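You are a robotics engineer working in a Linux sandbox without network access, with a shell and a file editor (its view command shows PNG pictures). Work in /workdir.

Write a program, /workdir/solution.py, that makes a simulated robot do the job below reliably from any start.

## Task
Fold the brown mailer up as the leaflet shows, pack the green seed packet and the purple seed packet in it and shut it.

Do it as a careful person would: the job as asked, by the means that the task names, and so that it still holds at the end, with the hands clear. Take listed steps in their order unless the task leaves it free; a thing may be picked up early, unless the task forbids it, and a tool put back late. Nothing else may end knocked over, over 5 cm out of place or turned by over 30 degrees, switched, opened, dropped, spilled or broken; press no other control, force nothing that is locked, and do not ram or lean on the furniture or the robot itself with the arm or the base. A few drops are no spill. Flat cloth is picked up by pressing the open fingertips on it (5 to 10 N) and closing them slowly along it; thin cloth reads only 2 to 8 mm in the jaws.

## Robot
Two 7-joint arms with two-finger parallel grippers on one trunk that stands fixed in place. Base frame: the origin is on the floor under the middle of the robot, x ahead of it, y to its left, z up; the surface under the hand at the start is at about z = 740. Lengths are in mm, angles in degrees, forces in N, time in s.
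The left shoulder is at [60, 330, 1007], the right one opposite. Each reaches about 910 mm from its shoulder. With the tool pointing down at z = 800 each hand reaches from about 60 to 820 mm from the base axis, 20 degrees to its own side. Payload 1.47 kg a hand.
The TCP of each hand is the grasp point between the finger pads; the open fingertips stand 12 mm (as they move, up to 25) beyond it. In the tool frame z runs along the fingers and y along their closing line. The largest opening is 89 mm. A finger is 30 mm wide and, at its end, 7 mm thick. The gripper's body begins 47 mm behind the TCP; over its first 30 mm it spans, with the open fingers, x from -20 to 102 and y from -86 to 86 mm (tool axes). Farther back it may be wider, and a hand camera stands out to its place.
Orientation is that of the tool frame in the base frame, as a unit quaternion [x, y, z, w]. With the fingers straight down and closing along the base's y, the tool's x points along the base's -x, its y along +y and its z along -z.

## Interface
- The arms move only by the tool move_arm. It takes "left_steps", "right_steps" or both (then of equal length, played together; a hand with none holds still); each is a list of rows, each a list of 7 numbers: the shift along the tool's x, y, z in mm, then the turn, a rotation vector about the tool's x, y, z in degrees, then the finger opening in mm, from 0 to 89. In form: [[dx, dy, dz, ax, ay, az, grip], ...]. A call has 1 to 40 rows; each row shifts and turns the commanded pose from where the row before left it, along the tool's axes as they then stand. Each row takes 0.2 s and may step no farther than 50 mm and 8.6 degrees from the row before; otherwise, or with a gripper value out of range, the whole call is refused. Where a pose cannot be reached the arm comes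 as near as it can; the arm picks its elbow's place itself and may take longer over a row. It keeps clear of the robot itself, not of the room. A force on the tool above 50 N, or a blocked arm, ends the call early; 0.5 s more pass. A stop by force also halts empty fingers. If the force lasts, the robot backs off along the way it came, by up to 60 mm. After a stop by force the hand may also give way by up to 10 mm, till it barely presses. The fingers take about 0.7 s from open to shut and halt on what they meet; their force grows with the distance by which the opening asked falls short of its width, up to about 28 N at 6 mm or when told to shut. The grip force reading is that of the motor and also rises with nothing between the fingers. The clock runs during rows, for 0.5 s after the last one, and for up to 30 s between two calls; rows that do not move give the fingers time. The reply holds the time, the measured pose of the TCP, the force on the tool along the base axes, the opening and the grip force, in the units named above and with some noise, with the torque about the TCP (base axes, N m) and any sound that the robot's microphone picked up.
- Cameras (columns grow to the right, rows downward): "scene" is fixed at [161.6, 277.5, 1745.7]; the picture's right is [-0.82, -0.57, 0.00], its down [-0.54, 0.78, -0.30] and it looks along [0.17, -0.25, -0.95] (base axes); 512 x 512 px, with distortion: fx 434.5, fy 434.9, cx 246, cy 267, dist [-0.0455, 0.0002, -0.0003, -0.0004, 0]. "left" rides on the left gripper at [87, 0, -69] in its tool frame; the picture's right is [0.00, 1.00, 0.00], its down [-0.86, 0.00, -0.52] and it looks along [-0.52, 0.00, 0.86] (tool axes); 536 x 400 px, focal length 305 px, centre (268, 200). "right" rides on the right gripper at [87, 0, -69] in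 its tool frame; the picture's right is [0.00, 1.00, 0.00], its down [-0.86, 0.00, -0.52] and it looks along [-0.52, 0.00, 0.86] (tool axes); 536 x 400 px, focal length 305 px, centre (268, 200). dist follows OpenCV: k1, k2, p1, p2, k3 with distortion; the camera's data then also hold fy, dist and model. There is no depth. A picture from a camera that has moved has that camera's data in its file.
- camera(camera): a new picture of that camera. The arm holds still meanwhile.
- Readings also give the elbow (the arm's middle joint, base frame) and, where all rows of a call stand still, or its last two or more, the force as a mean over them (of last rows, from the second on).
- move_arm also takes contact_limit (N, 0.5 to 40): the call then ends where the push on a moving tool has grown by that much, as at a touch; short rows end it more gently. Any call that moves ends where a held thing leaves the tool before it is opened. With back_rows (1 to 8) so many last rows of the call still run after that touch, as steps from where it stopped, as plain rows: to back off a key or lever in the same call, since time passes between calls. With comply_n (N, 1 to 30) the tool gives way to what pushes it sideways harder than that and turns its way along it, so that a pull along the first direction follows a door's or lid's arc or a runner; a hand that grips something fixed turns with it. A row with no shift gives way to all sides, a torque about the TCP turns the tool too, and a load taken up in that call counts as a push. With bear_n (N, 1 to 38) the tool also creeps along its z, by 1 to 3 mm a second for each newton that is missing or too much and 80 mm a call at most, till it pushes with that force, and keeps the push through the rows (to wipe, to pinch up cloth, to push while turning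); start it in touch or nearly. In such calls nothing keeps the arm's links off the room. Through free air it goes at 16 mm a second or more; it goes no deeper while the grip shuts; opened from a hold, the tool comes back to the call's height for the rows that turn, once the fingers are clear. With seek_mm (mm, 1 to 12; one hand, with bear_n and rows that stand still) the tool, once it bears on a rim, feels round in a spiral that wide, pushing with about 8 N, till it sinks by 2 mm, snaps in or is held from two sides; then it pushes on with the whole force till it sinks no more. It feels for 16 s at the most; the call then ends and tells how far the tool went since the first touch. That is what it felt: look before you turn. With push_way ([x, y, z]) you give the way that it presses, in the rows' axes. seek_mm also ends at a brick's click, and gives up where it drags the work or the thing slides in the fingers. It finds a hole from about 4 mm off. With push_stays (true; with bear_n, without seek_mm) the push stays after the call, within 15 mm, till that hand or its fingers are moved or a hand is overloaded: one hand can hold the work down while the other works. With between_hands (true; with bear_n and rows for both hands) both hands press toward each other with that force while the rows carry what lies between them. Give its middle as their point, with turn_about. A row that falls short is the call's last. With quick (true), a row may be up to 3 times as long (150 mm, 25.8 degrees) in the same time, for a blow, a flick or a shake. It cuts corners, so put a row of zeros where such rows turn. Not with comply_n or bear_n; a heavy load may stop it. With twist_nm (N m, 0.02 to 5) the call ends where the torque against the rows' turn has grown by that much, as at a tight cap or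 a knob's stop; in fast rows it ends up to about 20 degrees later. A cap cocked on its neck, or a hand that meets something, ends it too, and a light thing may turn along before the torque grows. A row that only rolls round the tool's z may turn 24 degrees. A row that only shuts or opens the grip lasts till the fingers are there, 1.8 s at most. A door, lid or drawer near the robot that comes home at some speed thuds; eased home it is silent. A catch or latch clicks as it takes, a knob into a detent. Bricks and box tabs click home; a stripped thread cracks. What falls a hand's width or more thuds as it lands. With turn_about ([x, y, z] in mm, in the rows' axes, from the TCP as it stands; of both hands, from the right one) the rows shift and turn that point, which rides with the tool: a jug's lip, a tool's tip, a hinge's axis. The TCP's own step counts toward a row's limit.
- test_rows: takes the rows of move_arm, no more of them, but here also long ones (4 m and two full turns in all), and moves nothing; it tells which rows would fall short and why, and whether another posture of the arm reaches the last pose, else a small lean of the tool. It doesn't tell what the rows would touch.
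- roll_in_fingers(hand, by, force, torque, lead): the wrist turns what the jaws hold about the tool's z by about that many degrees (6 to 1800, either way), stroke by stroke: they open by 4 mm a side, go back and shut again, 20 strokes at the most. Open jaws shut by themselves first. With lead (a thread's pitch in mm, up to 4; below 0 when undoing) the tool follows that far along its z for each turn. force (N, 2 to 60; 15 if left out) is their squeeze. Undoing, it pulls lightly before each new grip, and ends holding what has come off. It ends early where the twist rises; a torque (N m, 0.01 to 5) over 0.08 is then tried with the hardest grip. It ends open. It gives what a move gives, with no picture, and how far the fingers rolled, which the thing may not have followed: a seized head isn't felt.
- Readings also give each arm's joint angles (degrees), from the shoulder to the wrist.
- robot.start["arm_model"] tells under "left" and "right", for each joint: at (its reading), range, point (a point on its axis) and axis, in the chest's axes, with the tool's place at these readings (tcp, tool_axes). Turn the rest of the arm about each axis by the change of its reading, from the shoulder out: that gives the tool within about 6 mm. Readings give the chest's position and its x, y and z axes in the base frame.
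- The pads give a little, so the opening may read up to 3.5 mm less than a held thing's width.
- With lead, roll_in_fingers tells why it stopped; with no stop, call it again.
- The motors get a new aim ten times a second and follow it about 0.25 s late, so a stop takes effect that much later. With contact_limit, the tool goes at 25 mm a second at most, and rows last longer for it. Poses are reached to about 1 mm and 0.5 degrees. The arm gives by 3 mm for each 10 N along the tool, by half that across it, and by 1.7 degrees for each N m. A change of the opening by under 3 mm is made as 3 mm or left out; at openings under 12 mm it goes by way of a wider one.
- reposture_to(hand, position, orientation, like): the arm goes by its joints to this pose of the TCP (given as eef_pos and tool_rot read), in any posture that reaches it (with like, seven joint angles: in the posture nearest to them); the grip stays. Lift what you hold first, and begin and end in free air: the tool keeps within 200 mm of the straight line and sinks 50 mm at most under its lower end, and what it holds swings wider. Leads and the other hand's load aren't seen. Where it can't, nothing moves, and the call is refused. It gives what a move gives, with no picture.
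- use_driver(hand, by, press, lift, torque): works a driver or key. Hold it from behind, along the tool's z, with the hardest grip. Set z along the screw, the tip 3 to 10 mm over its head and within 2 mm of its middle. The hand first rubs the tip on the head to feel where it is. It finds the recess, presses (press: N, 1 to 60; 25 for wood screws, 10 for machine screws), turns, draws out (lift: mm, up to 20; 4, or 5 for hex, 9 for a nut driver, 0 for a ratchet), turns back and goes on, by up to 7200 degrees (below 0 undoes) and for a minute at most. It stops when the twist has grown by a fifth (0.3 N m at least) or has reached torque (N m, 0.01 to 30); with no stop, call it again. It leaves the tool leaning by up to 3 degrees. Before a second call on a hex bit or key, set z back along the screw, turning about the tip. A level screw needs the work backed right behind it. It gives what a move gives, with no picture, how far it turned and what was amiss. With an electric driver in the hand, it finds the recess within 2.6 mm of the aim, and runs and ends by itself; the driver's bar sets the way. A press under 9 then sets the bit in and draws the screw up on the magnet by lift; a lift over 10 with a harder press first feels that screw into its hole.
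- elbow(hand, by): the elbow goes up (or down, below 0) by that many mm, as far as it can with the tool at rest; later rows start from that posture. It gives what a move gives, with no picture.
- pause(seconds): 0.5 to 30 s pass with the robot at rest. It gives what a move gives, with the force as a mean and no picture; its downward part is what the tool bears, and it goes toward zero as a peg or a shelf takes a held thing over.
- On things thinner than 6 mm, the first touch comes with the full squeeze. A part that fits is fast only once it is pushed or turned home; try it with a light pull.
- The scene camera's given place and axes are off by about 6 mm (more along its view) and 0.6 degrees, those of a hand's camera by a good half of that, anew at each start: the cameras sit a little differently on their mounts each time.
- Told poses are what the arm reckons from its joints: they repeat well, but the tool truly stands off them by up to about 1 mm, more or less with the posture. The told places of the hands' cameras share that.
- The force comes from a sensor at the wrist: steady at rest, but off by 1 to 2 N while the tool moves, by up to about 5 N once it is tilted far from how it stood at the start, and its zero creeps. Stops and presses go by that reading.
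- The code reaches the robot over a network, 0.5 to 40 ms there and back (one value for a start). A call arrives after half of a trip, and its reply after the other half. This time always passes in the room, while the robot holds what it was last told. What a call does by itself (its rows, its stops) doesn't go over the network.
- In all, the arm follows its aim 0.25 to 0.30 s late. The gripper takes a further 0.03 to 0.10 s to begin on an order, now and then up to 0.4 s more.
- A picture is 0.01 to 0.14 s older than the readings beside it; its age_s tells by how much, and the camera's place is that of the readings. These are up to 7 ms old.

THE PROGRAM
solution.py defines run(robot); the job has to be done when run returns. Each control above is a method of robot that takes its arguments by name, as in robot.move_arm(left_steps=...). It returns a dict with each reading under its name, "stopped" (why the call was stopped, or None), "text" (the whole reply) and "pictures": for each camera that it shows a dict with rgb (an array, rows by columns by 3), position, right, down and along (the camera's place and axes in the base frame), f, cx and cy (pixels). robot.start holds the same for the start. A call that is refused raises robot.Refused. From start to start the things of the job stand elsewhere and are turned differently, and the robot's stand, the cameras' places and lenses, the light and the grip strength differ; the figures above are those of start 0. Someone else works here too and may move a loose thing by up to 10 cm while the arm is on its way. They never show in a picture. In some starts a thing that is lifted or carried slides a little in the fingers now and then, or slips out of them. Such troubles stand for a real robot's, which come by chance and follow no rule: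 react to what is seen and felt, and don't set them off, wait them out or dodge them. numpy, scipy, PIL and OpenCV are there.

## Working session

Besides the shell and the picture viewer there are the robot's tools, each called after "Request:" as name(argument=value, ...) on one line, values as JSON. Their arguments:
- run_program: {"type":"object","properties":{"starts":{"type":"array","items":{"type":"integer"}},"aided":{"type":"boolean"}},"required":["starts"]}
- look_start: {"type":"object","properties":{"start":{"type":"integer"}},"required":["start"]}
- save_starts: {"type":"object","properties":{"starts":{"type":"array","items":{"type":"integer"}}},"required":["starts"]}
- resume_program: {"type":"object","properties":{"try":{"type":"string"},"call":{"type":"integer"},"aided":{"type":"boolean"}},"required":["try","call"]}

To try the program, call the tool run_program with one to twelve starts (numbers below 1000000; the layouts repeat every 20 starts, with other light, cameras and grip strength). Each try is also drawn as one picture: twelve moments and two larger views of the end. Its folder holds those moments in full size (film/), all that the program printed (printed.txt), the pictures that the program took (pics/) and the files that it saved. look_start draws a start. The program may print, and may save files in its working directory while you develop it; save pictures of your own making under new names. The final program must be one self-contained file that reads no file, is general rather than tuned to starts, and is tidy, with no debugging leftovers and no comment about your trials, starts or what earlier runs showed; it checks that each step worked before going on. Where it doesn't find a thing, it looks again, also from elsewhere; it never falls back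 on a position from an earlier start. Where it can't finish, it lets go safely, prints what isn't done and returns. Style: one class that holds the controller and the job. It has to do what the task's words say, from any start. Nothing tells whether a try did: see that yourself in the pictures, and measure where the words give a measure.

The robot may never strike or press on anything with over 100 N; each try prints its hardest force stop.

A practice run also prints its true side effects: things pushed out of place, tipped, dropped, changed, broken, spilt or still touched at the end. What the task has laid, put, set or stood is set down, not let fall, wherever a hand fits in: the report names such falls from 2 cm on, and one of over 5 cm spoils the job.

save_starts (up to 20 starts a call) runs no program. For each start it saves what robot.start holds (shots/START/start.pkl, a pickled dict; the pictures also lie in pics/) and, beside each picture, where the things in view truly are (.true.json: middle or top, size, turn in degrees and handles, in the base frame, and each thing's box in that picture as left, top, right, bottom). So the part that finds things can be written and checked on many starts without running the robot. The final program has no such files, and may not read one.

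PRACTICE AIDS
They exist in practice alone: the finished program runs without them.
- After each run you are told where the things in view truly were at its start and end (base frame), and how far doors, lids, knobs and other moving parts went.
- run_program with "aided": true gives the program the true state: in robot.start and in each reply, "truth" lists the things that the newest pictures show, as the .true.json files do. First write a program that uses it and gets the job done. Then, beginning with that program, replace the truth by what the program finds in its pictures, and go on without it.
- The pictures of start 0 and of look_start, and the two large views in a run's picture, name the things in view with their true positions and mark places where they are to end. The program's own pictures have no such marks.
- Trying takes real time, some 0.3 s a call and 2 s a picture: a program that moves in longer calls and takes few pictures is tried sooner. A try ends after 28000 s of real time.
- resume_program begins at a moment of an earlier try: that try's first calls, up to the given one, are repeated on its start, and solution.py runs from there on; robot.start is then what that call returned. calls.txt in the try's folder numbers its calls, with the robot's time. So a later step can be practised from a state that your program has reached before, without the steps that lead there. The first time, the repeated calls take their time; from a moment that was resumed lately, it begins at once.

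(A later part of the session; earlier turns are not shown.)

Request:
resume_program(try="051_start3", call=348, aided=true)

```text
start 3: the program ran to its end; ended at 1397 s after 289 calls; force stops 0; side effects: seed box right side is still touched; seed box right roll is still touched; picture: runs/052_start3/film.png
truly, at the start (base frame, mm): brown mailer middle [352.0, 25.0, 741.0], turned -54.0 degrees; seed packet middle [311.0, -291.0, 749.0], turned 109.0 degrees; brown mailer inside top [355.0, 28.0, 743.0], turned -54.0 degrees; seed packet middle [497.0, -255.0, 749.0], turned 69.0 degrees; drive brush middle [436.0, -373.0, 769.0], turned -90.0 degrees; short brush middle [420.0, -441.0, 769.0], turned -90.0 degrees; roller rest middle [420.0, -406.0, 747.0], turned -90.0 degrees; brusher frame middle [457.0, -593.0, 791.0], turned -90.0 degrees; brusher leaflet middle [694.0, -593.0, 873.0], turned -90.0 degrees; brown mailer back wall middle [417.0, 72.0, 741.0], turned to -0.0 degrees (shut 90.0, open 0.0); brown mailer right back ear middle [472.0, -7.0, 741.0], turned to 0.0 degrees (shut 90.0, open 0.0); brown mailer right outer wall middle [416.0, -63.0, 741.0], turned to -0.0 degrees (shut 90.0, open 0.0); brown mailer left back ear middle [359.0, 149.0, 741.0], turned to 0.0 degrees (shut 90.0, open 0.0); brown mailer front wall middle [288.0, -21.0, 741.0], turned to 0.0 degrees (shut 90.0, open 0.0); brown mailer lid middle [480.0, 118.0, 741.0], turned to -0.0 degrees (shut 90.0, open 0.0); brown mailer left outer wall middle [288.0, 114.0, 741.0], turned to -0.0 degrees (shut 90.0, open 0.0)
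truly, at the end (base frame, mm): brown mailer middle [452.0, -34.0, 741.0], turned -99.0 degrees; brown mailer right wall top middle [440.0, -107.0, 802.0], turned to 93.8 degrees (shut 90.0, open 0.0); brown mailer right lid wing middle [443.0, -98.0, 780.0], turned to 94.3 degrees (shut 90.0, open 0.0); brown mailer right outer wall middle [439.0, -111.0, 772.0], turned to 90.2 degrees (shut 90.0, open 0.0); brown mailer lid middle [453.0, -34.0, 802.0], turned to 89.7 degrees (shut 90.0, open 0.0); brown mailer tuck flap middle [406.0, -26.0, 775.0], turned to 89.9 degrees (shut 90.0, open 0.0); brown mailer front wall middle [403.0, -26.0, 772.0], turned to 89.7 degrees (shut 90.0, open 0.0); brown mailer back wall middle [500.0, -42.0, 772.0], turned to 90.5 degrees (shut 90.0, open 0.0); brown mailer left lid wing middle [464.0, 30.0, 780.0], turned to 94.5 degrees (shut 90.0, open 0.0); brown mailer left wall top middle [464.0, 40.0, 802.0], turned to 92.8 degrees (shut 90.0, open 0.0); brown mailer left inner wall middle [464.0, 37.0, 773.0], turned to 86.5 degrees (shut 90.0, open 0.0); brown mailer left outer wall middle [465.0, 44.0, 772.0], turned to 89.6 degrees (shut 90.0, open 0.0); drive brush middle [436.0, -373.0, 769.0], turned -90.0 degrees; roller rest middle [420.0, -406.0, 747.0], turned -90.0 degrees; mailer leaflet middle [720.0, 48.0, 873.0], turned -89.0 degrees; short brush middle [420.0, -441.0, 769.0], turned -90.0 degrees
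truly, parts that move: brown mailer back wall turns from 90 (shut) to 0 (open) degrees: -0 at the start, -0 to 93.1 on the way, 90.5 at the end; brown mailer right back ear turns from 90 (shut) to 0 (open) degrees: 0 at the start, 0 to 93.3 on the way, 90.2 at the end; brown mailer right outer wall turns from 90 (shut) to 0 (open) degrees: -0 at the start, -0 to 90.5 on the way, 90.2 at the end; brown mailer left back ear turns from 90 (shut) to 0 (open) degrees: 0 at the start, 0 to 95.1 on the way, 89.4 at the end; brown mailer front wall turns from 90 (shut) to 0 (open) degrees: 0 at the start, 0 to 92.9 on the way, 89.7 at the end; brown mailer lid turns from 90 (shut) to 0 (open) degrees: -0 at the start, -88.8 to 91.5 on the way, 89.7 at the end; brown mailer left outer wall turns from 90 (shut) to 0 (open) degrees: -0 at the start, -0 to 90.5 on the way, 89.6 at the end; brown mailer right front ear turns from 90 (shut) to 0 (open) degrees: 93.3 at the start, 89.4 to 94.8 on the way, 90.2 at the end
cpu=10
  [533] l sees q=0.85 at [445.1 -35.1  -9.6] err [-0.9 -0.1  0.4] RR=90/94 RIW=90/86 LR=90/94 LIW=90/86
  [540] l sees q=0.87 at [446.2 -35.5  -9.4] err [-0.8 -0.5  0.6] RR=90/94 RIW=90/86 L=0/-1 LWi=94/95 LR=90/94 LIW=90/86
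  [549] l sees q=0.81 at [447.  -35.2  -9.5] err [ 0.  -0.2  0.5] RR=90/94 RIW=90/86 L=-43/-40 F=68/67 LR=90/94 LIW=90/86
  [555] l sees q=0.91 at [447.5 -35.1  -9.7] err [ 0.5 -0.1 -0.7] RR=90/94 RIW=90/86 L=28/27 F=68/66 LR=90/94 LIW=90/86
  [570] let_go: stopped=stopped in row 3 (right hand): the held thing left the tool; the commanded pose is now the measured one  
  [574] l sees q=0.78 at [446.6 -34.6  -9.4] err [-0.4  0.4 -0.4] L=82/92 LIW=90/86 RR=90/94
shut the lid: the lid stands at 82 degrees only
     check:1384 < shut:1774 [574]
  [576] l sees q=0.78 at [447.  -35.3  -9.3] err [ 0.  -0.3 -0.3] L=80/92 LWi=75/95 LIW=90/86 F=88/88 RR=90/94
  [578] r sees q=0.84 at [448.2 -33.8  -9.5] err [ 1.2  1.2 -0.5] RR=90/94 RIW=90/86 L=86/92 LWi=74/95 LIW=90/86
  [586] l sees q=0.79 at [447.3 -34.5  -9.4] err [ 0.3  0.5 -0.4] RR=90/94 RIW=90/86 L=83/92 LWi=76/95 LIW=90/86
  [592] l sees q=0.78 at [448.  -34.8  -9.4] err [ 0.  -0.8 -0.4] RR=90/94 RIW=90/86 L=24/91 LWi=68/95 LIW=90/86
  [598] l sees q=0.79 at [449.1 -34.3  -9.2] err [ 0.1 -0.3 -0.2] RR=90/94 RIW=90/86 L=25/91 LWi=70/95 LIW=90/86
  [604] l sees q=0.80 at [450.2 -34.   -9. ] err [0.2 0.  0. ] RR=90/94 RIW=90/86 L=12/91 LWi=67/95 LIW=90/86
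shut the lid: the left wing stands at 67 degrees only
     check:1384 < turn_wing_in:1737 < shut:1758 [604]
  [605] back_off<back_off: stopped=stopped in row 3 (right hand): the held thing left the tool; the commanded pose is now the measured one  
  [609] l sees q=0.74 at [448.9 -34.6 -10.2] err [ 0.9  0.4 -0.2] L=13/91 LWi=66/95 LIW=90/86 F=88/89 RR=90/94
  [611] r sees q=0.71 at [449.8 -33.6  -9.8] err [1.8 1.4 0.2] RR=90/94 RIW=90/86 L=15/91 LWi=66/95 LIW=90/86
  [619] l sees q=0.78 at [449.4 -34.2 -10. ] err [ 0.4 -0.2 -0. ] RR=90/94 RIW=90/86 L=12/91 LWi=67/95 LIW=90/86
  [625] l sees q=0.80 at [450.7 -34.7  -9.6] err [ 0.7 -0.7 -0.6] RR=90/94 RIW=90/86 L=12/90 LWi=68/95 LIW=90/86
  [631] l sees q=0.81 at [451.3 -33.9  -9.7] err [ 0.3  0.1 -0.7] RR=90/94 RIW=90/86 L=12/90 LWi=68/95 LIW=90/86
  [637] l sees q=0.74 at [452.7 -34.1  -9.8] err [ 0.7 -0.1 -0.8] RR=90/94 RIW=90/86 L=12/90 LWi=67/94 LIW=90/86
shut the lid: the left wing stands at 67 degrees only
     check:1384 < turn_wing_in:1737 < shut:1758 [637]
too many failures
```

```bash
cd /workdir; head -45 runs/052_start3/printed.txt | sed 's/R[RI]W*=90\/[0-9]* *//g; s/L[RI]W*=90\/[0-9]* *//g' | cut -c1-220; python dev/vis.py 052_start3 574 578 k=1.8
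```

```text
== 6 fold the second side call 348 t=0 cpu=0
  [348] bring [419.1  56.2  -0. ] -> [415. -50.  10.] by ['left']
  [356] r sees q=0.86 at [415.  -50.7  10.2] err [ 2.  -0.7  0.2] 
  [367] l sees q=0.95 at [415.6 -50.6  10.3] err [ 0.6 -0.6  0.3] 
  [369] l sees q=0.94 at [415.7 -50.3  10.2] err [ 0.7 -0.3  0.2] LFE=96/96 LBE=92/93
  [380] l sees q=0.84 at [416.1 -51.   10.3] err [0.1 0.  0.3] 
  [387] drive_home<roll_side_in: stopped=stopped in row 1 (left hand): the held thing left the tool; the commanded pose is now the measured one  
  [403] ease<roll_side_in: stopped=stopped in row 1 (left hand): the held thing left the tool; the commanded pose is now the measured one heard: click 
  [404] after_stop: stopped=stopped in row 1 (left hand): the held thing left the tool; the commanded pose is now the measured one  
  [413] l sees q=0.70 at [417.1 -49.7  10.4] err [0.1 0.3 0.4] 
  [423] l sees q=0.70 at [416.9 -49.9  10.5] err [-0.1 -0.9  0.5] 
== 7 pack the green packet call 424 t=815 cpu=3
  [424] bring [416.9 -49.9  10.5] -> [415.  -5. -20.] by ['left']
  [441] r sees q=0.89 at [416.8  -4.  -20.2] err [ 1.8 -0.  -0.2] 
  [447] l sees q=0.86 at [415.   -4.  -19.9] err [0.  0.  0.1] 
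  [454] l sees q=0.88 at [414.8  -3.8 -20. ] err [-0.2  0.2  0. ] 
  [457] in hand [-3.6  2.6] [(357.0, -158.0, 777.0, -20.0, 0), (497.0, -255.0, 749.0, 159.0, 0)]
  [459] in hand [-1.9  1.4] [(398.0, 3.0, 834.0, -20.0, 0), (497.0, -255.0, 749.0, 159.0, 0)]
  [467] r sees q=0.86 at [416.9  -3.6 -20.3] err [ 1.9  0.4 -0.3] 
== 8 pack the purple packet call 468 t=899 cpu=5
  [471] l sees q=0.92 at [414.6  -3.  -20. ] err [-0.4  1.  -0. ] 
  [479] l sees q=0.90 at [414.9  -3.2 -20. ] err [-0.1  0.8 -0. ] 
  [482] in hand [-4.2  3.7] [(414.0, -3.0, 752.0, -20.0, 0), (357.0, -158.0, 777.0, -20.0, 0)]
  [484] in hand [-4.6  3.8] [(414.0, -3.0, 752.0, -20.0, 0), (398.0, 2.0, 834.0, -20.0, 0)]
  [492] r sees q=0.86 at [416.8  -3.6 -20.2] err [ 1.8  0.4 -0.2] 
== 9 fold the first wing call 493 t=956 cpu=7
  [493] bring [416.8  -3.6 -20.2] -> [445. -35. -10.] by ['left']
  [495] l sees q=0.79 at [414.1  -4.2 -19.9] err [-0.9 -0.2  0.1] BW=85/90 
  [509] r sees q=0.89 at [445.6 -35.4 -10.7] err [ 1.6  0.6 -0.7] 
  [511] r sees q=0.90 at [445.6 -35.6 -10.6] err [ 1.6  0.4 -0.6] 
  [517] r sees q=0.87 at [446.4 -34.9 -10.3] err [ 1.4  0.1 -0.3] L=0/-1 
== 10 shut the lid call 518 t=1013 cpu=10
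  [533] l sees q=0.85 at [445.1 -35.1  -9.6] err [-0.9 -0.1  0.4] 
  [540] l sees q=0.87 at [446.2 -35.5  -9.4] err [-0.8 -0.5  0.6] L=0/-1 LWi=94/95 
  [549] l sees q=0.81 at [447.  -35.2  -9.5] err [ 0.  -0.2  0.5] L=-43/-40 F=68/67 
  [555] l sees q=0.91 at [447.5 -35.1  -9.7] err [ 0.5 -0.1 -0.7] L=28/27 F=68/66 
  [570] let_go: stopped=stopped in row 3 (right hand): the held thing left the tool; the commanded pose is now the measured one  
  [574] l sees q=0.78 at [446.6 -34.6  -9.4] err [-0.4  0.4 -0.4] L=82/92 
shut the lid: the lid stands at 82 degrees only
     check:1384 < shut:1774 [574]
  [576] l sees q=0.78 at [447.  -35.3  -9.3] err [ 0.  -0.3 -0.3] L=80/92 LWi=75/95 F=88/88 
  [578] r sees q=0.84 at [448.2 -33.8  -9.5] err [ 1.2  1.2 -0.5] L=86/92 LWi=74/95 
  [586] l sees q=0.79 at [447.3 -34.5  -9.4] err [ 0.3  0.5 -0.4] L=83/92 LWi=76/95 
  [592] l sees q=0.78 at [448.  -34.8  -9.4] err [ 0.  -0.8 -0.4] L=24/91 LWi=68/95 
  [598] l sees q=0.79 at [449.1 -34.3  -9.2] err [ 0.1 -0.3 -0.2] L=25/91 LWi=70/95 
```

View /tmp/m.png

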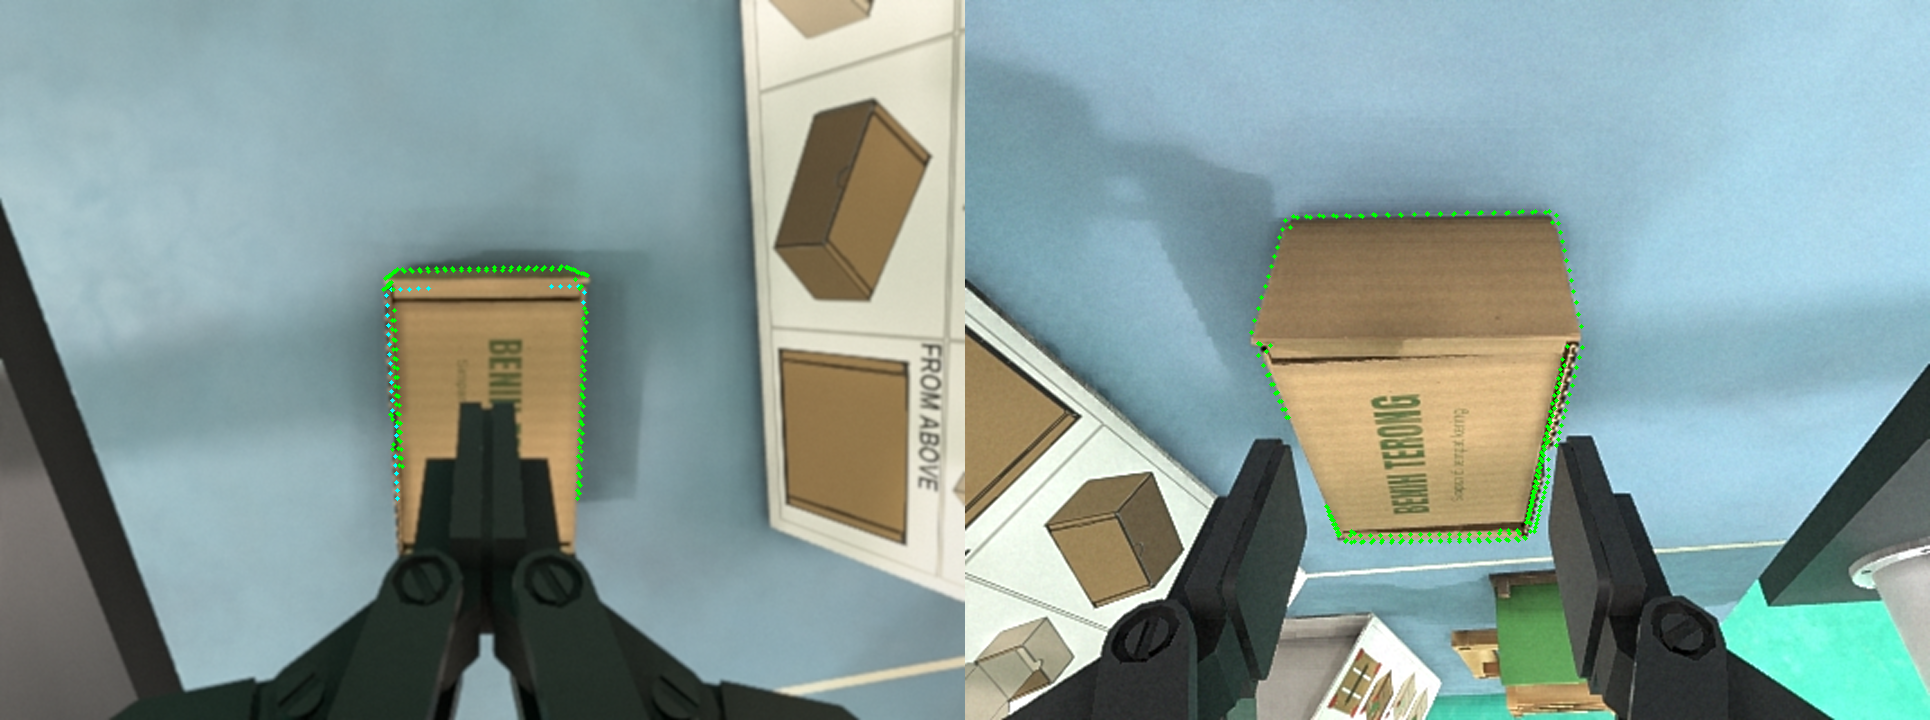

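View /workdir/runs/052_start3/film.png

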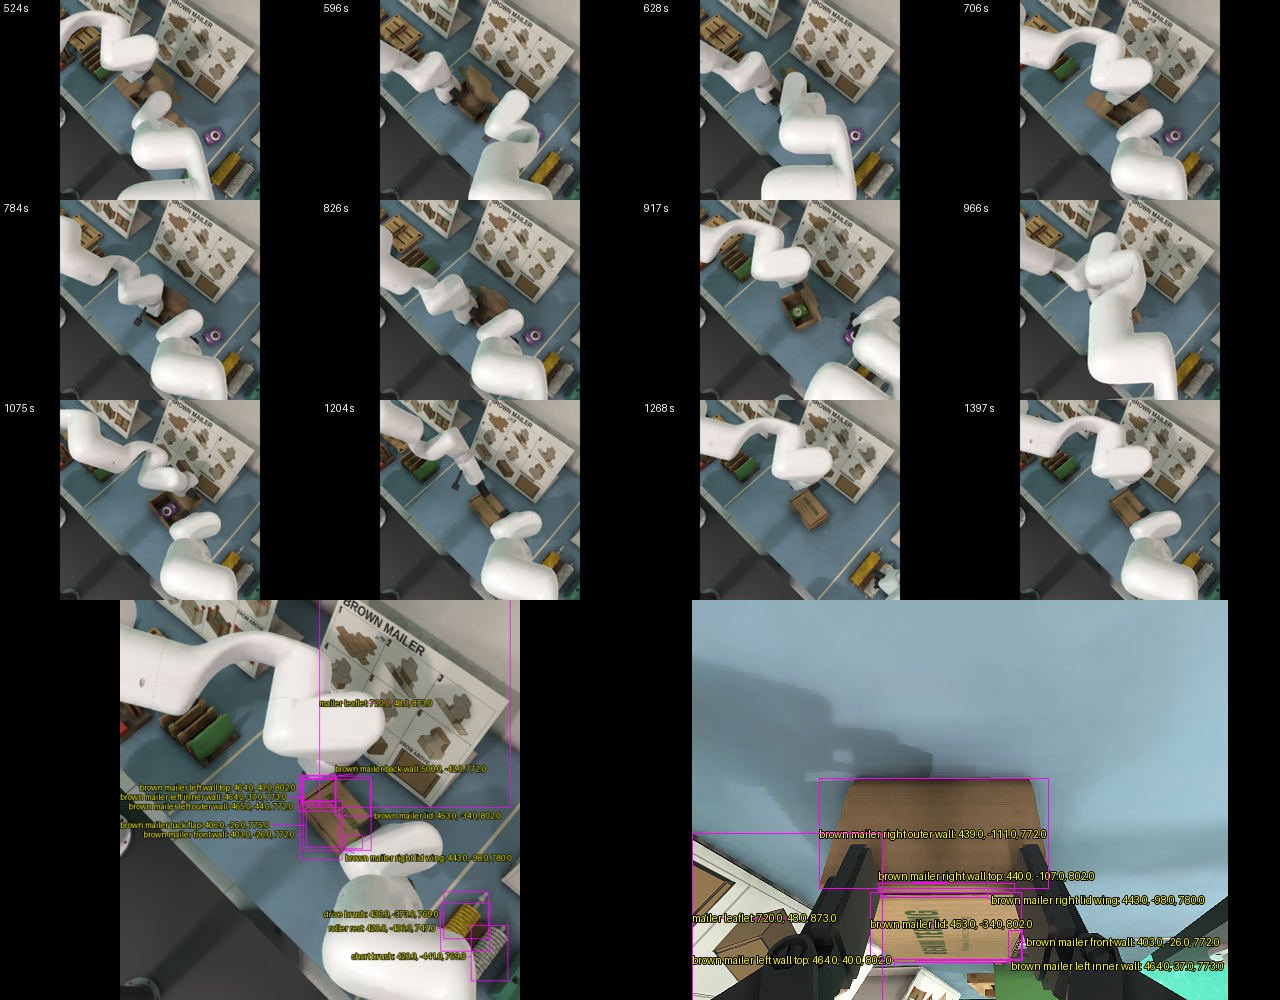

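```bash
cd /workdir; awk '$1>=556 && $1<=573' runs/052_start3/log.txt | cut -c1-200; echo; awk '$1>=448 && $1<=466' runs/052_start3/log.txt | sed 's/ l \[.*| / /' | cut -c1-200; python dev/vis.py 052_start3 457 459 467 482 484 492 k=1.2 cols=3
```

```text
556 1105s travel<shut l [446.9 -30.9 941.5] w63.2 F[-0.3  0.  -1.3] | r [ 427.7 -126.   818.1] w62.0 F[ 0.  -0.3 18.3]  
557 1107s ease<shut l [446.2 -28.7 896.4] w63.2 F[-0.1  0.5 -1.1] | r [ 427.7 -126.   818.1] w62.0 F[-0.2 -0.6 18.2]  
558 1111s ease<shut l [421.3 -24.9 842.5] w44.4 F[-0.4 -0.2  0.8] | r [ 427.7 -126.1  818. ] w62.0 F[ 0.  -0.5 17.8]  
559 1114s ease<shut l [380.2 -18.1 823.7] w75.2 F[1.1 0.2 0.8] | r [ 427.9 -126.3  817.3] w62.0 F[ 0.5 -0.5 16.8]  
560 1116s shut l [380.6 -18.1 817.4] w75.6 F[0.4 1.3 3. ] | r [ 427.9 -126.3  817.3] w62.0 F[ 0.7 -0.4 16.7]  
561 1118s shut l [380.2 -18.1 875. ] w74.8 F[-0.1  0.7 -1.1] | r [ 427.9 -126.3  817.3] w62.0 F[ 0.5 -0.5 16.7]  
562 1118s bear l [380.4 -18.3 874.9] w74.8 F[-0.1  0.8 -1.2] | r [ 427.6 -126.3  817.8] w61.2 F[ 2.2 -1.1 11.9]  
563 1119s bear l [380.4 -18.3 874.8] w74.8 F[ 0.   0.8 -1.2] | r [ 427.3 -126.5  818.4] w60.8 F[2.4 0.1 9.8]  
564 1120s bear l [380.4 -18.3 874.9] w74.8 F[-0.1  0.7 -1.3] | r [ 426.5 -126.7  818.4] w60.4 F[1.1 0.1 8.3]  
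565 1121s bear l [380.4 -18.3 874.8] w74.8 F[-0.1  0.7 -1.2] | r [ 426.  -126.9  818.9] w60.0 F[1.4 0.3 6.7]  
566 1121s bear l [380.4 -18.3 874.8] w74.8 F[-0.2  0.7 -1.1] | r [ 425.9 -126.9  818.9] w60.0 F[1.2 0.2 6.7]  
567 1122s bear l [380.4 -18.3 874.8] w74.8 F[-0.2  0.7 -1.2] | r [ 426.1 -126.9  818.9] w60.0 F[0.7 0.5 6.5]  
568 1123s bear l [380.4 -18.3 874.8] w74.8 F[-0.2  0.8 -1.2] | r [ 426.2 -126.9  818.9] w60.0 F[0.8 0.1 6.6]  
569 1124s bear l [380.4 -18.3 874.8] w74.8 F[-0.1  0.9 -1.2] | r [ 426.  -127.1  819.1] w59.6 F[0.7 0.2 5.4]  
570 1125s let_go l [380.4 -18.3 874.8] w74.8 F[-0.2  0.8 -1.1] | r [ 423.5 -127.8  841.7] w59.2 F[-0.1  0.   0.2] stopped in row 3 (right hand): the held thing left the tool; the commanded pose is now
571 1126s  l [380.5 -18.3 874.8] w74.8 F[-0.2  0.8 -1.2] | r [ 424.  -127.9  861.1] w59.2 F[0.2 0.2 0.4]  
572 1130s withdraw<look<shut l [380.4 -18.3 874.8] w74.8 F[-0.1  0.7 -1.3] | r [ 329.6 -420.7 1070.1] w59.2 F[-0.2 -0.2  0.1]  
573 1133s travel<look<shut l [445.5  14.  978. ] w0.0 F[-0.1  0.5 -1.3] | r [ 329.8 -420.4 1069.8] w59.2 F[0.3 0.  0.3]  

448 859s travel<pick<pack r [ 315.4 -288.5  838.5] w75.6 F[ 0.  -0.2  0.4]  
450 861s pick<pack r [ 315.4 -288.8  798.1] w75.6 F[-0.2 -0.1  0.5]  
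451 863s pick<pack r [ 315.9 -288.8  768.1] w75.6 F[-0.1  0.1  0.5]  
452 865s set_grip<pick<pack r [ 315.8 -288.8  768.2] w51.1 F[-0.2  0.1  0.4]  
453 866s pick<pack r [ 315.7 -288.6  796. ] w51.1 F[0.  0.2 0. ]  
455 870s withdraw<pack r [ 315.7 -288.9  796. ] w51.1 F[-0.2  0.4  0.1]  
456 874s travel<pack r [ 352.4 -156.4  795.8] w51.1 F[-0.5  0.   0.2]  
458 879s travel<pack r [393.9   4.6 852.7] w51.1 F[-0.3  0.2 -0.2]  
460 880s pack r [409.4  -1.4 854. ] w51.1 F[-0.3  0.2  0.1]  
461 883s set_down<pack r [408.9  -1.7 783.6] w51.1 F[-0.2  0.1  0.1]  
462 885s set_down<pack r [409.3  -1.2 771.1] w51.1 F[-0.3 -0.2  0.8] stopped in row 5 (right hand): the force on the tool changed by as much as was asked; the commanded pose now lies on the row's line
463 886s set_grip<set_down<pack r [409.3  -1.2 771.1] w62.0 F[-0.2 -0.1  0.1]  
464 888s set_down<pack r [409.3  -1.6 846.2] w62.0 F[-0.2  0.2  0.3]  
465 897s travel<look<pack r [389.1 -43.1 975.4] w0.0 F[-0.4  0.5  0.4]  
466 898s travel<look<pack r [388.1 -44.9 978.4] w0.0 F[-0.2  0.4  0.4]  
```

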